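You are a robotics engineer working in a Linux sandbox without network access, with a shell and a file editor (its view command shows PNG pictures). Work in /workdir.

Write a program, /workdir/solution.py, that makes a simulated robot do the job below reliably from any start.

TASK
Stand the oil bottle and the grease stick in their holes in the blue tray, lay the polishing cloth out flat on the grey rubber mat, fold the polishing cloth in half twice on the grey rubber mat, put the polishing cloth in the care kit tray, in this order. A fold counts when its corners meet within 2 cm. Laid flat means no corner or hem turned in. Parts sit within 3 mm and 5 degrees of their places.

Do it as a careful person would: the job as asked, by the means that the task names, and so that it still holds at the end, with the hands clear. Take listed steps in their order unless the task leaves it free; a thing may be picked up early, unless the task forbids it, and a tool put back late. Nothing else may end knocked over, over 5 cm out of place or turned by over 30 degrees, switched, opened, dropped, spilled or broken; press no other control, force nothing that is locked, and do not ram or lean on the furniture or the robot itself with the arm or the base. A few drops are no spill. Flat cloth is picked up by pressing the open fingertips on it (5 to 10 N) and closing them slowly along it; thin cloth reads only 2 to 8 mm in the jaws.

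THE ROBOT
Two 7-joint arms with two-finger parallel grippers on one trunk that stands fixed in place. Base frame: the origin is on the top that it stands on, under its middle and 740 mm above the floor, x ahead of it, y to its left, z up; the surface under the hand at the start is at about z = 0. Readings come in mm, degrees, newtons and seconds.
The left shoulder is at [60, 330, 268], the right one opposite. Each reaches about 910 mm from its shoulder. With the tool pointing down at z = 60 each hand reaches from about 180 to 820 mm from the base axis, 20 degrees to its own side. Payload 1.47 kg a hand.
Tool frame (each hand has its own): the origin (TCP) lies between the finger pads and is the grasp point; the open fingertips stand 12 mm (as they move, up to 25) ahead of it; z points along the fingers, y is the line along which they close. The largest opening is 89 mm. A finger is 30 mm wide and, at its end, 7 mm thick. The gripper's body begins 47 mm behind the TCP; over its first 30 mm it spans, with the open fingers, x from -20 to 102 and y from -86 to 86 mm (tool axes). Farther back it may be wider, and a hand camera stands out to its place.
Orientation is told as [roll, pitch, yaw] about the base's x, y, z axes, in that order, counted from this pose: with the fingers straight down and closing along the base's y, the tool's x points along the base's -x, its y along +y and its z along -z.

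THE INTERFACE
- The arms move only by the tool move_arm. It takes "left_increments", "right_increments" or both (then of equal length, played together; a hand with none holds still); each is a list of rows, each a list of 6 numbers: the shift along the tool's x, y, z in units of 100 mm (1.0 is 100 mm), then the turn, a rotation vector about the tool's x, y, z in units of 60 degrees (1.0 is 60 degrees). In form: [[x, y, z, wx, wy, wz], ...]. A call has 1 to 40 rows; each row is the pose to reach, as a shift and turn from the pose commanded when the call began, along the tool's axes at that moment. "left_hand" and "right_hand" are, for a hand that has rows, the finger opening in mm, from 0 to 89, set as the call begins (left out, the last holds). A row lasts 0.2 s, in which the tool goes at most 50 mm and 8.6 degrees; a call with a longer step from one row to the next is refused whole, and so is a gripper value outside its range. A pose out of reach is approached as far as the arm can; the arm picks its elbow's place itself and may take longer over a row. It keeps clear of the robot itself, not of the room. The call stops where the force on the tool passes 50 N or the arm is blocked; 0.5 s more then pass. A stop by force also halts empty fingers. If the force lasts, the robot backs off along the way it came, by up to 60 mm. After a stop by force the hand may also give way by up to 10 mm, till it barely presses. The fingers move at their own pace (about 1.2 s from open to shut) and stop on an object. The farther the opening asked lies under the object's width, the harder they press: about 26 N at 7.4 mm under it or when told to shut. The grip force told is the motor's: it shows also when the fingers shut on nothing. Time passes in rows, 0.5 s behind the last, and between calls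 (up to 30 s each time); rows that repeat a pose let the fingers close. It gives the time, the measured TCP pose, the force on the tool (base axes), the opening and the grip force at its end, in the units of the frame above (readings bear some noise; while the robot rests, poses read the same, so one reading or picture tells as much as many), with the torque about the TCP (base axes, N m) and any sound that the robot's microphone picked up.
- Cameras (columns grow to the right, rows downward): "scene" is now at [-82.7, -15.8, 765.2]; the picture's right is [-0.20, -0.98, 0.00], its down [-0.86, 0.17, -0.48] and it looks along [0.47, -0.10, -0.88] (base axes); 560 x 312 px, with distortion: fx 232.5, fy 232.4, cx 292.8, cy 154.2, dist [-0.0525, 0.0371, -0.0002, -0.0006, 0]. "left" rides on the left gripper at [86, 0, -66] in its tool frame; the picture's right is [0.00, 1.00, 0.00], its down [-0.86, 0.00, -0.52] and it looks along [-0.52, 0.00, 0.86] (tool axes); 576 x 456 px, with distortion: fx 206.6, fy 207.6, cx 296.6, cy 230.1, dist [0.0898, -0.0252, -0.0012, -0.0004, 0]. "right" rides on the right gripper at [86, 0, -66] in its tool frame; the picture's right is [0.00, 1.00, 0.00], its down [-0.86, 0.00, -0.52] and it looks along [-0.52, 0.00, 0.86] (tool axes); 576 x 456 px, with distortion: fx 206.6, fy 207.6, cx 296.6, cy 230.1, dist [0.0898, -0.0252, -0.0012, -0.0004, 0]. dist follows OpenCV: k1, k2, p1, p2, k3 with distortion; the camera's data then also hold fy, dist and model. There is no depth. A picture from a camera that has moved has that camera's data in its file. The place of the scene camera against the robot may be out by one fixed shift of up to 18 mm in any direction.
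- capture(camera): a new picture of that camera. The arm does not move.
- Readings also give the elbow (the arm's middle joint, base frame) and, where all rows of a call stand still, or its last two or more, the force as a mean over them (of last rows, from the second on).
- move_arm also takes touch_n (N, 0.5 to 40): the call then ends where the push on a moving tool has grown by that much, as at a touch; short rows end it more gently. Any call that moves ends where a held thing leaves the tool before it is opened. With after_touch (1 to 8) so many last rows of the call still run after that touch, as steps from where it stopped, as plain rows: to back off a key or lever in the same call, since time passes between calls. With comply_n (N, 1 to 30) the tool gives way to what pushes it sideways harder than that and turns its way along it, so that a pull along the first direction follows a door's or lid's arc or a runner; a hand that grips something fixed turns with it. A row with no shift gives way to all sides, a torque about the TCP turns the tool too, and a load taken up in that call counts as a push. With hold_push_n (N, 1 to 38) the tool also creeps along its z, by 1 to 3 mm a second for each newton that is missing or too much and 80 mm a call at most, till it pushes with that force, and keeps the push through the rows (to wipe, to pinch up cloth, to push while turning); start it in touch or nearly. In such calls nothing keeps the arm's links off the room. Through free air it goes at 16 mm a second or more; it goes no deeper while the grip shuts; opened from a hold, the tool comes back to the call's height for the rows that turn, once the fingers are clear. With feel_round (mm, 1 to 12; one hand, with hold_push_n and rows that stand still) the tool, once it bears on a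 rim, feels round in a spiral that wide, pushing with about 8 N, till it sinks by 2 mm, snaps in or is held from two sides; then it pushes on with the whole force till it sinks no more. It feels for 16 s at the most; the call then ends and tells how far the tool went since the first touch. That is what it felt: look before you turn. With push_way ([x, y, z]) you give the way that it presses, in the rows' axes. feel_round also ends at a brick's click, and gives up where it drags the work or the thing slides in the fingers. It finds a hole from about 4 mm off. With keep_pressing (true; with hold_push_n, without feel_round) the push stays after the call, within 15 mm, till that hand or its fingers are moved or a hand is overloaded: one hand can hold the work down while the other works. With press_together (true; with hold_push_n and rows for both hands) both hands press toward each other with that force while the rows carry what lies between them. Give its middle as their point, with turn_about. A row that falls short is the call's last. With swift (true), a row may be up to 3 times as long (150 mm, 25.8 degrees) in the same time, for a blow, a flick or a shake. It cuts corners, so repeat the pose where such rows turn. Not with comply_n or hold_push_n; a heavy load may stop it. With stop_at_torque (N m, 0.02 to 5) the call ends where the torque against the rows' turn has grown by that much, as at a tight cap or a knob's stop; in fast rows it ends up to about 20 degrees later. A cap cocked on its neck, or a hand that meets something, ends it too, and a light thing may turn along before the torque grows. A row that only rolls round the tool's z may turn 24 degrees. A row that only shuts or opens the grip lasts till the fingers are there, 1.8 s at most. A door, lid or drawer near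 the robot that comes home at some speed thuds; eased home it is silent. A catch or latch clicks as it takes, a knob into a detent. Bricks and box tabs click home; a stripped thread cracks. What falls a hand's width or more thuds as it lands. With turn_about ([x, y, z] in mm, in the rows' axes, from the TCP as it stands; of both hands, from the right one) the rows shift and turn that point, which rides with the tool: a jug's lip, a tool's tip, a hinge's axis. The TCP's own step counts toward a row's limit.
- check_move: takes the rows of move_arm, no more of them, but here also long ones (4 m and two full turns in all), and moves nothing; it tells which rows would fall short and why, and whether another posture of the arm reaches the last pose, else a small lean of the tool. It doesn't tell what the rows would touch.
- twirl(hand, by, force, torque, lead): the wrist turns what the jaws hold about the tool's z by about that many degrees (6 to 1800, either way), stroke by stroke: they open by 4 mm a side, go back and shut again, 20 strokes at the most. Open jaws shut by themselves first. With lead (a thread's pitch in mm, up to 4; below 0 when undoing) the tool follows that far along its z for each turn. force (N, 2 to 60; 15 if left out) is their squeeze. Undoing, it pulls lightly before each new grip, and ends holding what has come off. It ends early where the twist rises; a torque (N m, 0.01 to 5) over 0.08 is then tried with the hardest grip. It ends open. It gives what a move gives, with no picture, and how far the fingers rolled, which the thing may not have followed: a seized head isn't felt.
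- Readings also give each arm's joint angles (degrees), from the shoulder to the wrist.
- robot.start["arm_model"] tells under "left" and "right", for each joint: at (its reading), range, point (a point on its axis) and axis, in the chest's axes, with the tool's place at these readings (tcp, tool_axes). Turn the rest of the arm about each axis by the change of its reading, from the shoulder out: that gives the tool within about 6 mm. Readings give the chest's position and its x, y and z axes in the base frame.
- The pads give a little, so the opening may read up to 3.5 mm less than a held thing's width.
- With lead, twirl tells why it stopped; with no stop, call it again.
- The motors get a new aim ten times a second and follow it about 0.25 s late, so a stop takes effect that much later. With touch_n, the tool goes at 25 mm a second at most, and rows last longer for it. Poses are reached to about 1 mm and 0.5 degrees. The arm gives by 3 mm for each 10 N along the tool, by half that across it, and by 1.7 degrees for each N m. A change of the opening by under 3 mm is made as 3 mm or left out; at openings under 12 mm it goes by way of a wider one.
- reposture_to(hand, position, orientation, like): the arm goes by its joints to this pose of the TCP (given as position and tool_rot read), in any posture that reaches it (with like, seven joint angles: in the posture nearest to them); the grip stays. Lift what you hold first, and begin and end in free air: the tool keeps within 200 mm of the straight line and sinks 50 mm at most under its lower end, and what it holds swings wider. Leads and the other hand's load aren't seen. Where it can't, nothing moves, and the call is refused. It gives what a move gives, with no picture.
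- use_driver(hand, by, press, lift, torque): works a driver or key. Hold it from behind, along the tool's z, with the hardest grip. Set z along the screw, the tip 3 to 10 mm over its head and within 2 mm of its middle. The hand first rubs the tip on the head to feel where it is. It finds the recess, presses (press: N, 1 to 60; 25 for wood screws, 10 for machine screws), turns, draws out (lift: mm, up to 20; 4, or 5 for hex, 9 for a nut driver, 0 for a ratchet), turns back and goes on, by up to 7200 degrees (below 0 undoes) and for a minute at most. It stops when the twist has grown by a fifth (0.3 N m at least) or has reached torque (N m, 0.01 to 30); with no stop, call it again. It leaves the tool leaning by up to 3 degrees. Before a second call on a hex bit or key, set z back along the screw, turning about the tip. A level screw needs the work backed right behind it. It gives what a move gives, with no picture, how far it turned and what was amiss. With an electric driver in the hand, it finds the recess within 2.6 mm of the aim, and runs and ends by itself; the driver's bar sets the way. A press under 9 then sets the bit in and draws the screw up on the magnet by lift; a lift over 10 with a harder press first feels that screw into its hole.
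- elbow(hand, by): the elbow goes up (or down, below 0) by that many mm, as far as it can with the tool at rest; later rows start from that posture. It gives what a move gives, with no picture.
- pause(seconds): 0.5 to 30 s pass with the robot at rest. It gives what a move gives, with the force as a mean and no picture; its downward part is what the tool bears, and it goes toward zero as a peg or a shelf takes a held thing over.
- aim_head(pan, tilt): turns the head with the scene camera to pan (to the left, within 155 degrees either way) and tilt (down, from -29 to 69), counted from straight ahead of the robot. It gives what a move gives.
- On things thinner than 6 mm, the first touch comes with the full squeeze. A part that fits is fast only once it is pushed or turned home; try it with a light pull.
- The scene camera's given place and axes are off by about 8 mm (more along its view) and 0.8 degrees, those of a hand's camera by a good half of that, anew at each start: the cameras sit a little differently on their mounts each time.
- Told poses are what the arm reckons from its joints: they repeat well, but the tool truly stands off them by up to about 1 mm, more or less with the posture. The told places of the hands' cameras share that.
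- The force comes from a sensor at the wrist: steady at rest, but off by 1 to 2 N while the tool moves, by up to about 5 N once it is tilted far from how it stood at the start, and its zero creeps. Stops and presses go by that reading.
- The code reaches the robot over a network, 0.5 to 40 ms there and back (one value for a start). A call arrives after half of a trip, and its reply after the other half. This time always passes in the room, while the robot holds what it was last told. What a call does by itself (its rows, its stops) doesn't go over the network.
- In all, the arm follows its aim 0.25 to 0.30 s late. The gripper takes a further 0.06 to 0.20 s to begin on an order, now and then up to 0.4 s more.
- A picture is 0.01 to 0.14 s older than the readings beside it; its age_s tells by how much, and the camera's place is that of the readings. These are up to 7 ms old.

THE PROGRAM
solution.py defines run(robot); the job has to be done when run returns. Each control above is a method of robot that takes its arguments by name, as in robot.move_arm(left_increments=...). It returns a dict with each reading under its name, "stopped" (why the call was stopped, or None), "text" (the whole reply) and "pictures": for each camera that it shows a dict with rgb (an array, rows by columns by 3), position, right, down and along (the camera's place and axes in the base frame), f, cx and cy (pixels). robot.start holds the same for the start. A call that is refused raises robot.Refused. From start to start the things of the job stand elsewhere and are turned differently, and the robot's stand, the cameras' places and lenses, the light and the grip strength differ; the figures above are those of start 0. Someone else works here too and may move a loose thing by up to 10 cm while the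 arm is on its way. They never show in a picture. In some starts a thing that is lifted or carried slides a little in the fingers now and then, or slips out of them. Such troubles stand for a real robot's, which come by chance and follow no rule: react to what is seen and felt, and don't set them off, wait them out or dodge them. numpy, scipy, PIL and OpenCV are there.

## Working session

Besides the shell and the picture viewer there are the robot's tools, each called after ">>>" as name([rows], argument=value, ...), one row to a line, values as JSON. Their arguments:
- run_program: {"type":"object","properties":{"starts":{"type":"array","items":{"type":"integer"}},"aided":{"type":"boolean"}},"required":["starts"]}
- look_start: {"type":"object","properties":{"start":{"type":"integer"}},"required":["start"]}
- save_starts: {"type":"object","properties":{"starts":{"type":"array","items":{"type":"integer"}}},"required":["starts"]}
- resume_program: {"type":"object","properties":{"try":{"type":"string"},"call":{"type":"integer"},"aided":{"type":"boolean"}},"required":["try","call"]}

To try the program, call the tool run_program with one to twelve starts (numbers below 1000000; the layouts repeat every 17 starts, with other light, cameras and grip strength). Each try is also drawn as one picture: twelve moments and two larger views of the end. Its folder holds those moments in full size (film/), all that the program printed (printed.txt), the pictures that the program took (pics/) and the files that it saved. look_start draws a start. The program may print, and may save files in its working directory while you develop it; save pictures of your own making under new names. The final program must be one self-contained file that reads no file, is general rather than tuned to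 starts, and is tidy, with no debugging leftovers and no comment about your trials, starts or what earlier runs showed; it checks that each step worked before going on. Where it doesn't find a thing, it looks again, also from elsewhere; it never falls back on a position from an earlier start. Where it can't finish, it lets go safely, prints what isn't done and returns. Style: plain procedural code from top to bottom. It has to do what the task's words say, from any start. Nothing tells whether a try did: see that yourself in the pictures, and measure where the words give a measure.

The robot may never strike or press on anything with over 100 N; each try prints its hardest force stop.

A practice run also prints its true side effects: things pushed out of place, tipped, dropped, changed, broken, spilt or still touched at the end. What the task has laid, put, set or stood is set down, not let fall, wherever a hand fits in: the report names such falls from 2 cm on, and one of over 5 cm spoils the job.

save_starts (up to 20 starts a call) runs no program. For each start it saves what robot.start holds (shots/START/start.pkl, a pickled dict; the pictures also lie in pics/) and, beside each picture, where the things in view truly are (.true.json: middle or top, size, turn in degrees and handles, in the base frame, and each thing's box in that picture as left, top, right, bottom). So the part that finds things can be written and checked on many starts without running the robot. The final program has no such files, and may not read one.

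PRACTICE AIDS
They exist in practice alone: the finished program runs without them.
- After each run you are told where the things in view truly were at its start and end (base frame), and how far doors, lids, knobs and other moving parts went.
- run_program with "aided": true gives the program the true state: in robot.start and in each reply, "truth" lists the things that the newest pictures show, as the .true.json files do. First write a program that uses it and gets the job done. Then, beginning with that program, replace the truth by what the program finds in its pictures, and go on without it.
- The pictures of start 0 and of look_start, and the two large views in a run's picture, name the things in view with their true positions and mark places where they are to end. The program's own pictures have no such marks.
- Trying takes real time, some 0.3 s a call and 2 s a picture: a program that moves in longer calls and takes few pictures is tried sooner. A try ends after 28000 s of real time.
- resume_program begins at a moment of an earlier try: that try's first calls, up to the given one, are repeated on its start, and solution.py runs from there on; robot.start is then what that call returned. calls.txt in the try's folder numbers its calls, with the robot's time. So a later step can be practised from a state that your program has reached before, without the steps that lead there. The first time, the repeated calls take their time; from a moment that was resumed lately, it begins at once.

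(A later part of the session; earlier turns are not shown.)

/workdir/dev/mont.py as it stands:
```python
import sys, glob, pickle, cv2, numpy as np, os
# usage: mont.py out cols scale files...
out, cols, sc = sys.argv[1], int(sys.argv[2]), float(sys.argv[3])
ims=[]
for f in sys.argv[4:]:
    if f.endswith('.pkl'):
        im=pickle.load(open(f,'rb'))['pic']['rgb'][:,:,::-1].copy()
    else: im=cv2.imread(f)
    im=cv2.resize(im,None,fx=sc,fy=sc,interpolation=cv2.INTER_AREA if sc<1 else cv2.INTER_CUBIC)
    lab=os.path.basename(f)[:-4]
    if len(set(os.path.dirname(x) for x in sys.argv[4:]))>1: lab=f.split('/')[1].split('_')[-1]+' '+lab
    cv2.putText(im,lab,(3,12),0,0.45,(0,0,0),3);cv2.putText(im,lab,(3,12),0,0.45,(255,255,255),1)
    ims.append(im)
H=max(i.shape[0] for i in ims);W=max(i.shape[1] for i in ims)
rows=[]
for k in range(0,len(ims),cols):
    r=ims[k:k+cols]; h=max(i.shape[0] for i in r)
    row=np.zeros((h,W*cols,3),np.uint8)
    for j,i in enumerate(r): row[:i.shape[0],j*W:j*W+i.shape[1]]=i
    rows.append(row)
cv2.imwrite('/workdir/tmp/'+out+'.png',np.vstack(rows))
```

>>> run_program(starts=[1,3,12,27,5,8], aided=true)

```text
start 1: the program ran to its end; ended at 262 s after 124 calls; force stops 0; side effects: none; picture: runs/038_start1/film.png
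truly, at the start (base frame, mm): rail oil bottle middle [341.0, -310.0, 47.0], turned 86.0 degrees; grease stick middle [238.0, -353.0, 32.0], turned 35.0 degrees; polishing cloth middle [94.0, -140.0, 21.0], its own corners [[26.0, -224.0, 1.0], [30.0, -101.0, 3.0], [213.0, -136.0, 1.0], [172.0, -257.0, 1.0]], 29% lying open; grey rubber mat top [421.0, 4.0, 3.0], turned 45.0 degrees; care kit tray top [696.0, 223.0, 4.0], turned 45.0 degrees; care kit tray middle [675.0, 244.0, 15.0], turned 45.0 degrees
truly, at the end (base frame, mm): rail oil bottle middle [553.0, 271.0, 53.0], turned 163.0 degrees; grease stick middle [649.0, 366.0, 38.0], turned 135.0 degrees; polishing cloth middle [94.0, -140.0, 21.0], its own corners [[26.0, -224.0, 1.0], [30.0, -101.0, 3.0], [213.0, -136.0, 1.0], [172.0, -257.0, 1.0]], 29% lying open; grey rubber mat top [421.0, 4.0, 3.0], turned 45.0 degrees; care kit tray top [702.0, 215.0, 4.0], turned 44.0 degrees; parts box middle [-211.0, 96.0, 23.0], turned 45.0 degrees; parts box middle [-121.0, 180.0, 23.0], turned 43.0 degrees; parts box middle [-292.0, 8.0, 23.0], turned 43.0 degrees
@ trouble grease stick the grease stick is not seen standing in its hole 166.6
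@ trouble grease stick the grease stick was not found 218.8
@ trouble grease stick the left hand fell short of its aim 261.6
@ 261.6
END C [[26,-224,1],[30,-101,3],[213,-136,1],[172,-257,1]] top 66 open 0.29 r [553 271  53] t0 g [649 366  38] t0 real 378

start 3: the program ran to its end; ended at 166 s after 81 calls; force stops 0; side effects: none; picture: runs/038_start3/film.png
truly, at the start (base frame, mm): rail oil bottle middle [364.0, -288.0, 47.0], turned 104.0 degrees; grease stick middle [426.0, -323.0, 32.0], turned -8.0 degrees; polishing cloth middle [202.0, -149.0, 17.0], its own corners [[175.0, -255.0, 1.0], [129.0, -136.0, 1.0], [291.0, -80.0, 1.0], [338.0, -200.0, 1.0]], 34% lying open; grey rubber mat top [295.0, 200.0, 3.0], turned 90.0 degrees; care kit tray top [335.0, 550.0, 4.0], turned 90.0 degrees; care kit tray middle [305.0, 550.0, 15.0], turned 90.0 degrees
truly, at the end (base frame, mm): rail oil bottle middle [192.0, 482.0, 53.0], turned -130.0 degrees; grease stick middle [192.0, 618.0, 38.0], turned 138.0 degrees; polishing cloth middle [202.0, -149.0, 17.0], its own corners [[175.0, -255.0, 1.0], [129.0, -136.0, 1.0], [291.0, -80.0, 1.0], [338.0, -200.0, 1.0]], 34% lying open; grey rubber mat top [295.0, 200.0, 3.0], turned 90.0 degrees; care kit tray top [336.0, 550.0, 4.0], turned 90.0 degrees; care kit tray middle [306.0, 550.0, 15.0], turned 90.0 degrees; ball bearing middle [-159.0, 622.0, 11.0], turned 97.0 degrees; ball bearing middle [-159.0, 565.0, 11.0], turned 96.0 degrees; ball bearing middle [-165.0, 680.0, 11.0], turned 88.0 degrees; spare bearing bin middle [-190.0, 620.0, 35.0], turned 92.0 degrees; red tape gun middle [281.0, -764.0, 29.0], turned -170.0 degrees; ball bearing middle [-216.0, 561.0, 11.0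], turned 97.0 degrees; ball bearing middle [-221.0, 620.0, 11.0], turned 91.0 degrees; ball bearing middle [-221.0, 675.0, 11.0], turned 87.0 degrees
@ trouble grease stick the left hand lost its hold 137.9
@ 165.7
END C [[175,-255,1],[129,-136,1],[291,-80,1],[338,-200,1]] top 63 open 0.34 r [192 482  53] t0 g [192 618  38] t0 real 261

start 12: the program ran to its end; ended at 259 s after 128 calls; force stops 0; side effects: none; picture: runs/038_start12/film.png
truly, at the start (base frame, mm): rail oil bottle middle [208.0, -389.0, 47.0], turned -156.0 degrees; grease stick middle [276.0, -384.0, 32.0], turned 138.0 degrees; polishing cloth middle [232.0, -144.0, 20.0], its own corners [[158.0, -224.0, 1.0], [161.0, -102.0, 3.0], [328.0, -138.0, 4.0], [303.0, -259.0, 1.0]], 32% lying open; grey rubber mat top [491.0, 4.0, 3.0], turned 45.0 degrees; care kit tray top [767.0, 223.0, 4.0], turned 45.0 degrees; care kit tray middle [746.0, 244.0, 15.0], turned 45.0 degrees
truly, at the end (base frame, mm): rail oil bottle middle [632.0, 274.0, 53.0], turned -66.0 degrees; grease stick middle [728.0, 371.0, 38.0], turned -124.0 degrees; polishing cloth middle [232.0, -144.0, 20.0], its own corners [[158.0, -224.0, 1.0], [161.0, -102.0, 3.0], [328.0, -138.0, 4.0], [303.0, -259.0, 1.0]], 32% lying open; grey rubber mat top [491.0, 4.0, 3.0], turned 45.0 degrees; care kit tray top [783.0, 222.0, 4.0], turned 46.0 degrees; care kit tray middle [762.0, 243.0, 15.0], turned 46.0 degrees; ball bearing middle [506.0, 668.0, 11.0], turned 43.0 degrees; spare bearing bin middle [445.0, 644.0, 35.0], turned 47.0 degrees; ball bearing middle [423.0, 665.0, 11.0], turned 46.0 degrees; ball bearing middle [385.0, 620.0, 11.0], turned 52.0 degrees; ball bearing middle [462.0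, 705.0, 11.0], turned 42.0 degrees
@ trouble oil bottle the oil bottle is not seen standing in its hole 109.4
@ trouble oil bottle the hole for the oil bottle was not seen 172.0
@ trouble oil bottle the oil bottle was not found 202.9
@ 259.2
END C [[158,-224,1],[161,-102,3],[328,-138,4],[303,-259,1]] top 63 open 0.32 r [632 274  53] t0 g [728 371  38] t0 real 379

start 27: the program ran to its end; ended at 234 s after 114 calls; force stops 0; side effects: none; picture: runs/038_start27/film.png
truly, at the start (base frame, mm): rail oil bottle middle [284.0, -412.0, 47.0], turned 117.0 degrees; grease stick middle [319.0, -365.0, 32.0], turned -125.0 degrees; polishing cloth middle [210.0, -163.0, 17.0], its own corners [[133.0, -238.0, 1.0], [137.0, -117.0, 1.0], [326.0, -133.0, 3.0], [357.0, -206.0, 1.0]], 31% lying open; grey rubber mat top [491.0, 4.0, 3.0], turned 45.0 degrees; care kit tray top [767.0, 223.0, 4.0], turned 45.0 degrees
truly, at the end (base frame, mm): rail oil bottle middle [618.0, 274.0, 53.0], turned -138.0 degrees; grease stick middle [594.0, 378.0, 11.0], turned 130.0 degrees; polishing cloth middle [210.0, -163.0, 17.0], its own corners [[133.0, -238.0, 1.0], [137.0, -117.0, 1.0], [326.0, -133.0, 3.0], [357.0, -206.0, 1.0]], 31% lying open; grey rubber mat top [491.0, 4.0, 3.0], turned 45.0 degrees; care kit tray top [769.0, 221.0, 4.0], turned 45.0 degrees; spare bearing bin middle [445.0, 644.0, 35.0], turned 47.0 degrees; ball bearing middle [469.0, 623.0, 11.0], turned 52.0 degrees; ball bearing middle [423.0, 665.0, 11.0], turned 46.0 degrees; ball bearing middle [506.0, 668.0, 11.0], turned 43.0 degrees; ball bearing middle [462.0, 705.0, 11.0], turned 42.0 degrees
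@ trouble oil bottle the left hand lost its hold 86.0
@ trouble grease stick the left hand lost its hold 163.0
@ trouble grease stick the left hand lost its hold 224.1
@ trouble grease stick the right hand fell short of its aim 233.5
@ 233.5
END C [[133,-238,1],[137,-117,1],[326,-133,3],[357,-206,1]] top 56 open 0.31 r [618 274  53] t0 g [594 378  11] t90 real 334

start 5: the program ran to its end; ended at 169 s after 84 calls; force stops 0; side effects: none; picture: runs/038_start5/film.png
truly, at the start (base frame, mm): rail oil bottle middle [328.0, -231.0, 47.0], turned 63.0 degrees; grease stick middle [249.0, -431.0, 32.0], turned 11.0 degrees; polishing cloth middle [151.0, -128.0, 20.0], its own corners [[69.0, -194.0, 1.0], [106.0, -78.0, 1.0], [282.0, -141.0, 6.0], [219.0, -255.0, 1.0]], 30% lying open; grey rubber mat top [421.0, 4.0, 3.0], turned 45.0 degrees; care kit tray top [696.0, 223.0, 4.0], turned 45.0 degrees
truly, at the end (base frame, mm): rail oil bottle middle [573.0, 323.0, 53.0], turned 100.0 degrees; grease stick middle [681.0, 407.0, 38.0], turned 126.0 degrees; polishing cloth middle [151.0, -128.0, 20.0], its own corners [[69.0, -194.0, 1.0], [106.0, -78.0, 1.0], [282.0, -141.0, 6.0], [219.0, -255.0, 1.0]], 30% lying open; grey rubber mat top [421.0, 4.0, 3.0], turned 45.0 degrees; care kit tray top [715.0, 250.0, 4.0], turned 37.0 degrees; care kit tray middle [697.0, 274.0, 15.0], turned 37.0 degrees; ball bearing middle [435.0, 668.0, 11.0], turned 43.0 degrees; spare bearing bin middle [375.0, 644.0, 35.0], turned 47.0 degrees; ball bearing middle [353.0, 665.0, 11.0], turned 46.0 degrees; ball bearing middle [314.0, 620.0, 11.0], turned 52.0 degrees
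@ trouble oil bottle the left hand lost its hold 82.5
@ 168.8
END C [[69,-194,1],[106,-78,1],[282,-141,6],[219,-255,1]] top 61 open 0.30 r [573 323  53] t0 g [681 407  38] t0 real 266

start 8: the program ran to its end; ended at 295 s after 138 calls; force stops 0; side effects: none; picture: runs/038_start8/film.png
truly, at the start (base frame, mm): rail oil bottle middle [296.0, -363.0, 47.0], turned -149.0 degrees; grease stick middle [366.0, -320.0, 32.0], turned -125.0 degrees; polishing cloth middle [203.0, -164.0, 20.0], its own corners [[122.0, -221.0, 1.0], [141.0, -112.0, 1.0], [316.0, -171.0, 1.0], [338.0, -253.0, 1.0]], 29% lying open; grey rubber mat top [491.0, 4.0, 3.0], turned 45.0 degrees; care kit tray top [767.0, 223.0, 4.0], turned 45.0 degrees; care kit tray middle [746.0, 244.0, 15.0], turned 45.0 degrees
truly, at the end (base frame, mm): rail oil bottle middle [639.0, 286.0, 53.0], turned -67.0 degrees; polishing cloth middle [203.0, -164.0, 20.0], its own corners [[122.0, -221.0, 1.0], [141.0, -112.0, 1.0], [316.0, -171.0, 1.0], [338.0, -253.0, 1.0]], 29% lying open; grey rubber mat top [491.0, 4.0, 3.0], turned 45.0 degrees; care kit tray top [788.0, 230.0, 4.0], turned 44.0 degrees; parts box middle [-140.0, 96.0, 23.0], turned 45.0 degrees; parts box middle [-221.0, 8.0, 23.0], turned 43.0 degrees; parts box middle [-51.0, 180.0, 23.0], turned 43.0 degrees
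@ trouble oil bottle the oil bottle is not seen standing in its hole 107.8
@ trouble oil bottle the hole for the oil bottle was not seen 144.5
@ trouble oil bottle the hole for the oil bottle was not seen 188.1
@ trouble grease stick the grease stick is not seen standing in its hole 263.2
@ trouble grease stick the left hand fell short of its aim 279.5
@ trouble grease stick the left hand fell short of its aim 295.4
@ 295.4
END C [[122,-221,1],[141,-112,1],[316,-171,1],[338,-253,1]] top 56 open 0.29 r [639 286  53] t0 g [737 381  38] t0 real 459
```

```bash
cd /workdir; grep -v "fit_part\|plan_grasp" runs/038_start5/log.txt | cut -c1-200 | sed -n '20,110p'
```

```text
>> find_mat () -> None (cpu 4.4, real 57)
  36.6 move_arm<travel | l [404.  491.1 299. ] [   0    0 -128] F[0 0 0] g88.7/0  r [ 328 -231   47] t0 g [ 249 -431   32] t0
  PIC v008_s_survey-find_part-stow_part
>> find_part (oil bottle) -> ([ 332.  -233.3    0. ], [0. 0. 1.]) (cpu 0.2, real 64)
  40.8 move_arm<travel | r [ 332.1 -233.3  135.9] [   0    0 -131] F[0 0 0] g56.0/0  r [ 328 -231   47] t0 g [ 249 -431   32] t0
  PIC v009_r_take_part-relay_part-stow_part
  41.8 move_arm<take_part | r [ 327.2 -233.1  137.2] [   0    0 -130] F[0 0 0] g56.0/0  r [ 328 -231   47] t0 g [ 249 -431   32] t0
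  45.7 move_arm<take_part | r [ 326.6 -233.1   55. ] [   0    0 -130] F[0 0 0] g56.0/0  r [ 328 -231   47] t0 g [ 249 -431   32] t0
  47.6 move_arm<take_part | r [ 326.7 -233.2   55. ] [   0    0 -130] F[0 0 0] g31.2/22  r [ 328 -232   47] t0 g [ 249 -431   32] t0
>> take_part (right, oil bottle, [ 332.  -233.3    0. ], [0. 0. 1.], [421.  -75.6   3. ], <(57, 4)>) -> ({pitch: 0, turned: 150, depth: 12, height: 43.00}, [ 326.6 -232.9    0. ], [0. 0. 1.]) (cpu 0.3
  51.2 move_arm<carry | r [420.6 -75.3  73.2] [   0    0 -115] F[0 0 0] g31.2/22  r [422 -73  65] t1 g [ 249 -431   32] t0
  52.8 move_arm<set_down | r [420.6 -75.9  57.9] [   0    0 -115] F[-1  0  1] g31.2/22 stopped in row 6 (right hand): the force on the tool changed by as much as was asked; the  r [422 -74  50] t0 g [
  54.4 move_arm<release | r [420.6 -75.9  57.9] [   0    0 -115] F[0 0 0] g52.4/0  r [422 -74  50] t0 g [ 249 -431   32] t0
  55.5 move_arm<open_and_rise | r [420.2 -75.8 140.3] [   0    0 -115] F[0 0 0] g52.4/0  r [422 -74  50] t0 g [ 249 -431   32] t0
>> relay_part (oil bottle, [ 332.  -233.3    0. ], [0. 0. 1.], <(57, 4)>) -> [421.  -75.6   3. ] (cpu 0.4, real 88)
  58.5 move_arm<travel | r [ 403.  -489.7  301.1] [   0    0 -174] F[0 0 0] g88.7/0  r [422 -74  50] t0 g [ 249 -431   32] t0
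  PIC v010_s_survey-find_tray-stow_part
  61.8 move_arm<travel | l [721.9 243.1 305.1] [   5    3 -128] F[0 0 0] g88.7/0  r [422 -74  50] t0 g [ 249 -431   32] t0
  PIC v011_l_find_tray-stow_part
>> fit_tray (<>, [716. 232.]) -> ([675.5 244.5], -45.00) (cpu 0.5, real 99)
>> tell_holes (<>, [675.5 244.5], -45.00) -> {oil bottle: -1, grease stick: 1} (cpu 0.0, real 99)
>> find_tray () -> None (cpu 0.8, real 99)
  66.6 move_arm<travel | l [420.9 -75.3 138.8] [  0   0 102] F[0 0 0] g56.0/0  r [422 -74  50] t0 g [ 249 -431   32] t0
  PIC v012_l_take_part-insert_part-stow_par
  67.6 move_arm<take_part | l [420.8 -69.  139.6] [  0   0 102] F[0 0 0] g56.0/0  r [422 -74  50] t0 g [ 249 -431   32] t0
  71.5 move_arm<take_part | l [419.5 -70.1  58.3] [  0   0 102] F[0 0 0] g56.0/0  r [422 -74  50] t0 g [ 249 -431   32] t0
  73.6 move_arm<take_part | l [419.9 -70.1  58.5] [  0   0 102] F[0 0 3] g31.2/22  r [420 -74  50] t0 g [ 249 -431   32] t0
>> take_part (left, oil bottle, [421.  -75.6   3. ], [0. 0. 1.], [545.7 277.4   4. ], <(57, 4)>) -> ({pitch: 0, turned: 150, depth: 12, height: 43.00}, [420.5 -69.8   3. ], [0. 0. 1.]) (cpu 0.2, real 
  78.8 move_arm<carry | l [505.5 306.7  95.4] [  0   0 147] F[-1 -1  3] g31.9/22  r [521 296  76] t31 g [ 249 -431   32] t0
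  PIC v013_l_seat_part-insert_part-stow_par
!! seat_part raised the hole for the oil bottle was not seen
  79.8 move_arm<insert_part | l [505.8 307.6 119.9] [  0   0 147] F[0 0 0] g31.5/23  r [521 297 100] t31 g [ 249 -431   32] t0
  82.5 move_arm<carry | l [471.3 156.9  73. ] [  0   0 127] F[0 0 0] g22.8/0 stopped in row 11 (left hand): the held thing left the tool; the commanded pose is now the r [514 180  50] t0 g [ 249 -431 
!! insert_part raised the left hand lost its hold
!! stow_part raised the left hand lost its hold
@ trouble oil bottle the left hand lost its hold 82.5
  84.1 move_arm<let_go | l [471.2 157.   73. ] [  0   0 127] F[0 0 0] g50.0/0  C [[69,-194,1],[106,-78,1],[282,-141,6],[219,-255,1]] top 61 open 0.30
  85.0 move_arm<let_go | l [470.6 156.6 149.9] [  0   0 127] F[0 0 0] g50.0/0  C [[69,-194,1],[106,-78,1],[282,-141,6],[219,-255,1]] top 61 open 0.30
  87.6 move_arm<travel | l [404.8 491.  300.4] [  0   0 176] F[0 0 0] g88.7/0  r [513 180  50] t0 g [ 249 -431   32] t0
  PIC v014_s_survey-find_part-stow_part
>> find_part (oil bottle) -> ([519.8 182.5   3. ], [0. 0. 1.]) (cpu 0.2, real 136)
  90.8 move_arm<travel | l [689.4 241.7 304.8] [  0   0 176] F[ 0 -1  0] g88.7/0  r [513 180  50] t0 g [ 249 -431   32] t0
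  PIC v015_l_find_tray-stow_part
>> fit_tray (<>, [686. 274.]) -> ([692. 276.], -53.00) (cpu 0.6, real 143)
>> find_tray () -> None (cpu 0.8, real 143)
  93.8 move_arm<travel | l [519.3 183.6 140.7] [  0   0 132] F[0 0 0] g56.0/0  r [513 180  50] t0 g [ 249 -431   32] t0
  PIC v016_l_take_part-insert_part-stow_par
  94.8 move_arm<take_part | l [510.8 181.8 139.5] [  0   0 132] F[0 0 0] g56.0/0  r [513 180  50] t0 g [ 249 -431   32] t0
  98.7 move_arm<take_part | l [509.8 181.3  58.1] [  0   0 132] F[0 0 0] g56.0/0  r [513 180  50] t0 g [ 249 -431   32] t0
  100.6 move_arm<take_part | l [509.7 181.8  57.8] [  0   0 132] F[0 0 0] g31.5/23  r [512 179  50] t0 g [ 249 -431   32] t0
>> take_part (left, oil bottle, [519.8 182.5   3. ], [0. 0. 1.], [568.1 326.6   4. ], <(57, 4)>) -> ({pitch: 0, turned: 150, depth: 12, height: 43.00}, [510.3 181.6   3. ], [0. 0. 1.]) (cpu 0.3, real 
  104.2 move_arm<carry | l [525.6 352.4  96. ] [  0   0 152] F[0 0 0] g31.5/22  r [529 350  88] t0 g [ 249 -431   32] t0
  PIC v017_l_seat_part-insert_part-stow_par
  105.8 move_arm<seat_part | l [568.2 324.1  88.9] [  0   0 150] F[0 0 0] g31.5/23  r [572 322  81] t0 g [ 249 -431   32] t0
  108.6 move_arm<seat_part | l [568.8 325.2  60.9] [  0   0 149] F[0 0 0] g31.5/23 stopped in row 12 (left hand): the force on the tool changed by as much as was asked; the  r [572 323  53] t0 g [ 249
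>> seat_part (oil bottle, {pitch: 0, turned: 150, depth: 12, height: 43.00}) -> [568.6 325.4] (cpu 0.1, real 168)
  110.2 move_arm<release | l [568.8 325.2  60.9] [  0   0 149] F[0 0 0] g51.7/0  r [572 323  53] t0 g [ 249 -431   32] t0
  111.3 move_arm<open_and_rise | l [568.2 325.7 142.7] [  0   0 149] F[0 0 0] g51.7/0  r [572 323  53] t0 g [ 249 -431   32] t0
>> insert_part (oil bottle, [519.8 182.5   3. ], <(57, 4)>) -> [568.6 325.4] (cpu 0.4, real 172)
  PIC v018_l_stow_part
>> stands_in_hole (oil bottle, [568.6 325.4], <>) -> True (cpu 0.0, real 173)
>> stow_part (oil bottle) -> None (cpu 1.7, real 173)
  113.6 move_arm<travel | l [404.9 491.2 300.7] [   0    0 -180] F[0 0 0] g88.7/0  r [572 323  53] t0 g [ 249 -431   32] t0
  PIC v019_s_survey-find_part-stow_part
>> find_part (grease stick) -> ([ 251.  -433.8    0. ], [0. 0. 1.]) (cpu 0.3, real 178)
  116.5 move_arm<travel | r [ 253.6 -434.   139. ] [   0   -8 -179] F[0 0 0] g45.6/0  r [572 323  53] t0 g [ 249 -431   32] t0
  PIC v020_r_take_part-relay_part-stow_part
  117.5 move_arm<take_part | r [ 249.3 -430.3  138.9] [   0   -8 -178] F[0 0 0] g45.6/0  r [572 323  53] t0 g [ 249 -431   32] t0
  121.4 move_arm<take_part | r [ 250.1 -429.8   57. ] [   0   -8 -178] F[0 0 0] g45.6/0  r [572 323  53] t0 g [ 249 -431   32] t0
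  123.0 move_arm<take_part | r [ 250.1 -429.8   57. ] [   0   -8 -178] F[0 0 0] g21.7/19  r [572 323  53] t0 g [ 249 -430   32] t0
>> take_part (right, grease stick, [ 251.  -433.8    0. ], [0. 0. 1.], [421.  -75.6   3. ], <(57, 4)>) -> ({pitch: -8, turned: 150, depth: 12, height: 44.96}, [ 248.4 -430.1    0. ], [0. 0. 1.]) (cpu 
  128.2 move_arm<carry | r [420.2 -72.9  75.4] [   0   -8 -115] F[0 0 0] g21.7/20  r [572 323  53] t0 g [420 -74  49] t0
  129.8 move_arm<set_down | r [421.8 -74.6  61.5] [   0   -8 -115] F[ 0 -1  1] g21.7/19 stopped in row 6 (right hand): the force on the tool changed by as much as was asked; the  r [572 323  53] t0 g 
  132.3 move_arm<release | r [420.7 -73.8  61.4] [   0   -8 -115] F[0 0 0] g41.6/0  r [572 323  53] t0 g [421 -75  35] t0
  133.4 move_arm<open_and_rise | r [420.6 -73.8 143.1] [   0   -8 -115] F[0 0 0] g41.6/0  r [572 323  53] t0 g [421 -75  35] t0
>> relay_part (grease stick, [ 251.  -433.8    0. ], [0. 0. 1.], <(57, 4)>) -> [421.  -75.6   3. ] (cpu 0.4, real 206)
  136.5 move_arm<travel | r [ 404.  -490.6  301. ] [   0    0 -177] F[0 0 0] g88.7/0  r [572 323  53] t0 g [421 -75  35] t0
  140.1 move_arm<travel | l [705.4 276.5 305.3] [   0    2 -180] F[0 0 0] g88.7/0  r [572 323  53] t0 g [421 -75  35] t0
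  PIC v021_l_find_tray-stow_part
>> fit_tray (<>, [692. 274.]) -> ([695.5 274.5], -53.00) (cpu 0.6, real 215)
>> find_tray () -> None (cpu 0.8, real 215)
  144.8 move_arm<travel | l [421.3 -75.3 138.1] [  0   0 102] F[0 0 0] g46.0/0  r [572 323  53] t0 g [421 -75  35] t0
  PIC v022_l_take_part-insert_part-stow_par
  145.8 move_arm<take_part | l [421.  -72.8 139.7] [  0   0 102] F[0 0 0] g46.0/0  r [572 323  53] t0 g [421 -75  35] t0
  149.7 move_arm<take_part | l [421.1 -73.2  57.9] [  0   0 102] F[0 0 0] g46.0/0  r [572 323  53] t0 g [421 -75  35] t0
  151.6 move_arm<take_part | l [421.  -73.2  57.9] [  0   0 102] F[0 0 0] g22.0/23  r [572 323  53] t0 g [421 -75  35] t0
>> take_part (left, grease stick, [421.  -75.6   3. ], [0. 0. 1.], [681.  407.6   4. ], <(57, 4)>) -> ({pitch: 0, turned: 150, depth: 12, height: 43.00}, [421.1 -73.2   3. ], [0. 0. 1.]) (cpu 0.2, rea
  160.2 move_arm<carry | l [639.  384.9  98.1] [  0   0 156] F[0 0 0] g21.7/22  r [572 323  53] t0 g [641 385  75] t1
  161.3 move_arm<carry | l [635.  427.4  96.5] [  0   0 159] F[0 0 0] g21.7/22  r [572 323  53] t0 g [637 427  74] t0
  PIC v023_l_seat_part-insert_part-stow_par
  162.9 move_arm<seat_part | l [679.  406.3  88.1] [  0   0 157] F[0 0 0] g21.7/23  r [572 323  53] t0 g [681 406  65] t0
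```

```bash
cd /workdir; for s in 1 3 12 27 8; do echo "== $s"; grep "carry\|seat_part\|trouble\|stands_in\|>> take_part (left" runs/038_start$s/log.txt | grep -v PIC | sed 's/stopped in row/ST/; s/the force on the tool changed by as much as was asked; the/touch/; s/move_arm<//' | cut -c1-175 | sed 's/>> take_part (left, \([a-z]*\).*->/take \1/' | head -22; done
```

```text
== 1
  50.7 carry | r [ 380.4 -114.4   71.6] [   0    0 -116] F[0 0 0] g31.5/28  r [ 382 -112   64] t0 g [ 238 -353   32] t0
take oil ({pitch: 0, turned: 150, depth: 12, height: 43.00}, [ 384.7 -108.7    3.
  79.5 carry | l [508.3 307.8  97.8] [  0   0 147] F[0 0 0] g31.3/28  r [512 305  90] t1 g [ 238 -353   32] t0
  81.1 seat_part | l [546.6 278.9  89.1] [  0   0 144] F[0 0 0] g31.3/28  r [550 276  81] t0 g [ 238 -353   32] t0
  82.6 seat_part | l [547.1 278.7  82.7] [  0   0 144] F[0 0 1] g31.3/28 ST 5 (left hand): touch c r [551 276  75] t0 g [ 238 -353   32] t0
  89.4 seat_part | l [543.7 275.2  60.7] [  0   0 144] F[0 0 1] g31.3/27 ST 3 (left hand): it sank and bears again, or is held from two sides; the comm r [547 273  53] t0 g [ 
>> seat_part (oil bottle, {pitch: 0, turned: 150, depth: 12, height: 43.00}) -> [546.9 278.8] (cpu 0.1, real 140)
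>> stands_in_hole (oil bottle, [546.9 278.8], <>) -> True (cpu 0.0, real 145)
  110.0 carry | r [ 382.8 -112.2   75.6] [   0  -16 -131] F[0 0 0] g22.1/27  r [547 273  53] t0 g [ 381 -114   49] t0
take grease ({pitch: 0, turned: 150, depth: 12, height: 43.00}, [ 383.2 -113.5    
  139.5 carry | l [552.4 376.8  96.2] [  0   0 155] F[0 0 0] g22.1/28  r [547 273  53] t0 g [555 376  75] t0
  141.3 carry | l [595.6 394.6  96.6] [  0   0 157] F[0 0 0] g22.1/27  r [547 273  53] t0 g [598 393  75] t0
  142.9 seat_part | l [642.  371.9  88.9] [  0   0 154] F[0 0 0] g22.1/27  r [547 273  53] t0 g [644 370  67] t0
  144.4 seat_part | l [642.7 371.6  80.6] [  0   0 154] F[0 0 0] g22.1/27 ST 5 (left hand): touch c r [548 273  53] t0 g [645 370  59] t0
  163.0 seat_part | l [646.7 366.8  59.5] [  0   0 154] F[2 2 6] g22.1/27  r [553 271  53] t0 g [649 365  38] t1
>> seat_part (grease stick, {pitch: 0, turned: 150, depth: 12, height: 43.00}) -> [642.  371.6] (cpu 0.1, real 259)
>> stands_in_hole (grease stick, [642.  371.6], <>) -> False (cpu 0.0, real 266)
@ trouble grease stick the grease stick is not seen standing in its hole 166.6
@ trouble grease stick the grease stick was not found 218.8
@ trouble grease stick the left hand fell short of its aim 261.6
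== 3
  55.9 carry | r [372.5  80.9  71.3] [   0    0 -127] F[ 0  0 -1] g31.6/28  r [375  84  63] t0 g [ 426 -323   32] t0
take oil ({pitch: -16, turned: 150, depth: 12, height: 46.63}, [375.7  85.5   3. ], 
  86.0 carry | l [141.7 467.1  97.8] [   0  -16 -150] F[ 0 -1  0] g31.2/28  r [140 466  87] t1 g [ 426 -323   32] t0
  87.6 seat_part | l [194.3 482.6  92.9] [   0  -16 -161] F[0 0 0] g31.2/27  r [192 482  82] t1 g [ 426 -323   32] t0
  90.6 seat_part | l [193.6 482.7  61.4] [   0  -16 -161] F[0 0 1] g31.2/27 ST 12 (left hand): touch  r [192 482  53] t0 g [ 426 -323   32] t0
>> seat_part (oil bottle, {pitch: -16, turned: 150, depth: 12, height: 46.63}) -> [190.6 482. ] (cpu 0.1, real 145)
>> stands_in_hole (oil bottle, [190.6 482. ], <>) -> True (cpu 0.0, real 150)
  111.0 carry | r [413.4  80.1  73.3] [   0    0 -101] F[0 0 0] g22.0/27  r [192 482  53] t0 g [414  81  51] t0
take grease ({pitch: 0, turned: 150, depth: 12, height: 43.00}, [414.6  81.8   3. ], 
  137.9 carry | l [312.2 409.8  95.4] [  0   0 168] F[0 0 0] g12.4/0 ST 24 (left hand): the held thing left the tool; the commanded pose is now the r [192 482  53] t0 g [347 3
@ trouble grease stick the left hand lost its hold 137.9
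take grease ({pitch: 0, turned: 150, depth: 12, height: 43.00}, [340.3 374.4   3. ], 
  158.6 carry | l [148.4 588.2  97. ] [   0    0 -139] F[0 0 0] g21.6/28  r [192 482  53] t0 g [148 588  74] t0
  160.2 seat_part | l [191.6 618.1  89.5] [   0    0 -144] F[ 0 -1  0] g21.6/28  r [192 482  53] t0 g [192 618  67] t0
  163.0 seat_part | l [191.3 618.1  61. ] [   0    0 -144] F[ 0 -1  2] g21.6/28 ST 12 (left hand): touch  r [192 482  53] t0 g [192 618  38] t0
>> seat_part (grease stick, {pitch: 0, turned: 150, depth: 12, height: 43.00}) -> [191.4 618. ] (cpu 0.1, real 257)
>> stands_in_hole (grease stick, [191.4 618. ], <>) -> True (cpu 0.0, real 261)
== 12
  55.3 carry | r [450.8  10.9  74.5] [ 0 24 86] F[0 0 0] g32.0/27  r [450   4  63] t1 g [ 276 -384   32] t0
take oil ({pitch: 0, turned: 150, depth: 12, height: 43.00}, [447.7   4.8   3. ], [0
  84.3 carry | l [576.2 306.2  95.3] [  0   0 147] F[0 0 0] g31.2/28  r [578 305  87] t0 g [ 276 -384   32] t0
  86.0 seat_part | l [614.9 275.6  89.3] [  0   0 145] F[0 0 0] g31.2/28  r [617 274  81] t0 g [ 276 -384   32] t0
  87.6 seat_part | l [615.  275.9  80.5] [  0   0 144] F[0 0 0] g31.2/27 ST 5 (left hand): touch c r [617 275  72] t0 g [ 276 -384   32] t0
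  105.7 seat_part | l [619.1 270.   61.4] [  0   0 145] F[1 2 7] g31.2/27  r [622 269  53] t1 g [ 276 -384   32] t0
>> seat_part (oil bottle, {pitch: 0, turned: 150, depth: 12, height: 43.00}) -> [614.9 275.9] (cpu 0.1, real 174)
>> stands_in_hole (oil bottle, [614.9 275.9], <>) -> False (cpu 0.0, real 181)
@ trouble oil bottle the oil bottle is not seen standing in its hole 109.4
take oil ({pitch: 0, turned: 150, depth: 12, height: 43.00}, [623.6 263.9  26. ], [0
  163.5 carry | l [579.2 301.7  95.6] [  0   0 147] F[ 1 -1  0] g31.2/28  r [576 305  68] t2 g [ 276 -384   32] t0
!! seat_part raised the hole for the oil bottle was not seen
  167.5 carry | l [623.6 263.5  95.5] [  0   0 144] F[-1  0  0] g31.2/28  r [621 267  68] t3 g [ 276 -384   32] t0
@ trouble oil bottle the hole for the oil bottle was not seen 172.0
@ trouble oil bottle the oil bottle was not found 202.9
  220.7 carry | r [452.1   6.7  73.7] [   0   -8 -110] F[ 0  0 -1] g21.6/27  r [622 269  53] t0 g [451   5  48] t0
take grease ({pitch: 0, turned: 150, depth: 12, height: 43.00}, [448.8   5.9   3. ], 
  251.9 carry | l [669.9 391.6  97.4] [  0   0 156] F[ 0 -1  0] g21.6/28  r [632 276  53] t0 g [672 391  75] t0
  253.5 seat_part | l [725.5 372.5  88.8] [  0   0 154] F[0 0 0] g21.6/28  r [632 276  53] t0 g [727 372  66] t0
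  256.4 seat_part | l [725.6 372.1  61. ] [  0   0 154] F[ 0 -1  1] g21.6/27 ST 12 (left hand): touch  r [632 274  53] t0 g [728 371  38] t0
>> seat_part (grease stick, {pitch: 0, turned: 150, depth: 12, height: 43.00}) -> [725.  372.5] (cpu 0.1, real 376)
>> stands_in_hole (grease stick, [725.  372.5], <>) -> True (cpu 0.0, real 379)
== 27
  55.8 carry | r [450.8 -36.1  72.1] [  0   0 -98] F[0 0 0] g32.0/28  r [451 -34  64] t0 g [ 319 -365   32] t0
take oil ({pitch: 0, turned: 150, depth: 12, height: 43.00}, [451.1 -32.1   3. ], [0
  86.0 carry | l [543.3 217.3  94.6] [  0   0 136] F[0 0 0] g22.8/0 ST 18 (left hand): the held thing left the tool; the commanded pose is now the r [543 173  50] t0 g [ 319 -
@ trouble oil bottle the left hand lost its hold 86.0
take oil ({pitch: 0, turned: 150, depth: 12, height: 43.00}, [541.4 174.6   3. ], [0
  108.5 carry | l [575.3 308.4  96.1] [  0   0 147] F[0 0 0] g31.3/28  r [577 306  88] t1 g [ 319 -365   32] t0
  110.2 seat_part | l [617.4 276.4  89. ] [  0   0 145] F[0 0 0] g31.3/28  r [619 274  81] t1 g [ 319 -365   32] t0
  111.7 seat_part | l [618.  276.6  83.7] [  0   0 145] F[0 0 1] g31.3/27 ST 5 (left hand): touch c r [620 275  75] t1 g [ 319 -365   32] t0
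  116.6 seat_part | l [616.5 276.4  61.2] [  0   0 145] F[-1  0  1] g31.3/27 ST 3 (left hand): it sank and bears again, or is held from two sides; the comm r [619 274  53] t0 
>> seat_part (oil bottle, {pitch: 0, turned: 150, depth: 12, height: 43.00}) -> [617.2 277. ] (cpu 0.1, real 181)
>> stands_in_hole (oil bottle, [617.2 277. ], <>) -> True (cpu 0.0, real 186)
  136.7 carry | r [451.6 -37.1  72.2] [   0    0 -113] F[0 0 0] g21.6/27  r [618 274  53] t0 g [452 -37  47] t0
take grease ({pitch: 0, turned: 150, depth: 12, height: 43.00}, [452.6 -36.1   3. ], 
  163.0 carry | l [531.8 257.7  94.6] [  0   0 141] F[0 0 0] g12.9/0 ST 21 (left hand): the held thing left the tool; the commanded pose is now the r [618 274  53] t0 g [509 2
@ trouble grease stick the left hand lost its hold 163.0
take grease ({pitch: 75, turned: 180, depth: 20.00, height: 43, turned lying: 270.
  197.0 carry | l [499.4 211.4  47.5] [   0  -15 -105] F[0 0 0] g21.6/24  r [618 274  53] t0 g [494 196  28] t90
take grease ({pitch: 0, turned: 150, depth: 12, height: 43.00}, [490.4 162.7   3. ], 
  224.1 carry | l [596.8 375.8  93. ] [  0   0 155] F[0 0 0] g12.4/0 ST 18 (left hand): the held thing left the tool; the commanded pose is now the r [618 274  53] t0 g [609 3
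@ trouble grease stick the left hand lost its hold 224.1
@ trouble grease stick the right hand fell short of its aim 233.5
== 8
  53.6 carry | r [411.7 -34.2  74.2] [   0   -8 -110] F[0 0 0] g31.6/27  r [412 -34  65] t1 g [ 366 -320   32] t0
take oil ({pitch: 0, turned: 150, depth: 12, height: 43.00}, [414.6 -30.    3. ], [0
  82.3 carry | l [575.9 306.4  95.2] [  0   0 147] F[ 0  0 -1] g31.2/20  r [580 305  87] t0 g [ 366 -320   32] t0
  84.0 seat_part | l [616.7 279.3  89. ] [  0   0 145] F[ 0  0 -1] g31.2/20  r [620 278  80] t0 g [ 366 -320   32] t0
  85.4 seat_part | l [616.4 279.1  82.6] [  0   0 145] F[ 0  0 -1] g31.2/20 ST 4 (left hand): touch c r [620 277  74] t0 g [ 366 -320   32] t0
  104.0 seat_part | l [620.6 273.9  61.9] [  0   0 145] F[2 2 6] g31.2/21  r [624 272  53] t0 g [ 366 -320   32] t0
>> seat_part (oil bottle, {pitch: 0, turned: 150, depth: 12, height: 43.00}) -> [616.7 278.7] (cpu 0.1, real 178)
>> stands_in_hole (oil bottle, [616.7 278.7], <>) -> False (cpu 0.0, real 184)
@ trouble oil bottle the oil bottle is not seen standing in its hole 107.8
take oil ({pitch: 0, turned: 150, depth: 12, height: 43.00}, [629.4 270.2  26. ], [0
  135.8 carry | l [582.4 304.7  96.7] [  0   0 147] F[ 1 -1  0] g30.8/22  r [578 308  69] t0 g [ 366 -320   32] t0
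!! seat_part raised the hole for the oil bottle was not seen
  140.0 carry | l [630.  270.1  96.5] [  0   0 144] F[-1  0 -1] g30.8/22  r [626 274  69] t0 g [ 366 -320   32] t0
@ trouble oil bottle the hole for the oil bottle was not seen 144.5
take oil ({pitch: 0, turned: 150, depth: 12, height: 43.00}, [629.9 271.8  26. ], [0
  179.4 carry | l [584.1 304.9  96.7] [  0   0 147] F[ 1 -1 -1] g30.8/22  r [581 307  69] t1 g [ 366 -320   32] t0
!! seat_part raised the hole for the oil bottle was not seen
  183.6 carry | l [630.7 271.8  96.2] [  0   0 144] F[-1  0 -1] g30.8/22  r [628 275  68] t1 g [ 366 -320   32] t0
@ trouble oil bottle the hole for the oil bottle was not seen 188.1
  210.0 carry | r [412.5 -36.3  71.8] [   0    0 -110] F[0 0 0] g22.0/27  r [628 274  53] t0 g [413 -36  49] t0
take grease ({pitch: 0, turned: 150, depth: 12, height: 43.00}, [414.2 -33.7   3. ], 
  238.4 carry | l [674.3 395.5  96.3] [  0   0 156] F[ 0  0 -1] g21.6/23  r [634 278  53] t0 g [676 395  73] t0
```

```bash
cd /workdir; python3 dev/mont.py a 3 1 runs/038_start1/v012* runs/038_start1/v013* runs/038_start5/v013* runs/038_start1/v02[0-1]_l_seat* runs/038_start1/v0*_l_stow_part.pkl; ls runs/038_start1/
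```

```text
calls.txt
film
film.png
log.txt
pics
printed.txt
solution.py
v001_s_survey-find_mat.pkl
v002_r_find_mat.pkl
v003_r_find_mat.pkl
v004_r_find_mat.pkl
v005_l_find_mat.pkl
v006_l_find_mat.pkl
v007_l_find_mat.pkl
v008_s_survey-find_part-stow_part.pkl
v009_r_take_part-relay_part-stow_part.pkl
v010_s_survey-find_tray-stow_part.pkl
v011_l_find_tray-stow_part.pkl
v012_l_take_part-insert_part-stow_par.pkl
v013_l_seat_part-insert_part-stow_par.pkl
v014_l_stow_part.pkl
v015_s_survey-find_part-stow_part.pkl
v016_r_find_part-stow_part.pkl
v017_r_take_part-relay_part-stow_part.pkl
v018_l_find_tray-stow_part.pkl
v019_l_take_part-insert_part-stow_par.pkl
v020_l_seat_part-insert_part-stow_par.pkl
v021_l_stow_part.pkl
v022_s_survey-find_part-stow_part.pkl
v023_r_find_part-stow_part.pkl
v024_l_find_part-stow_part.pkl
v025_l_find_part-stow_part.pkl
v026_r_find_part-stow_part.pkl
v027_l_find_part-stow_part.pkl
v028_l_find_part-stow_part.pkl
v029_l_find_part-stow_part.pkl
v030_r_find_part-stow_part.pkl
v031_l_find_part-stow_part.pkl
v032_l_find_part-stow_part.pkl
v033_l_find_part-stow_part.pkl
v034_s_survey-find_part-stow_part.pkl
v035_r_find_part-stow_part.pkl
v036_l_find_part-stow_part.pkl
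v037_l_find_part-stow_part.pkl
v038_r_find_part-stow_part.pkl
v039_l_find_part-stow_part.pkl
v040_l_find_part-stow_part.pkl
```

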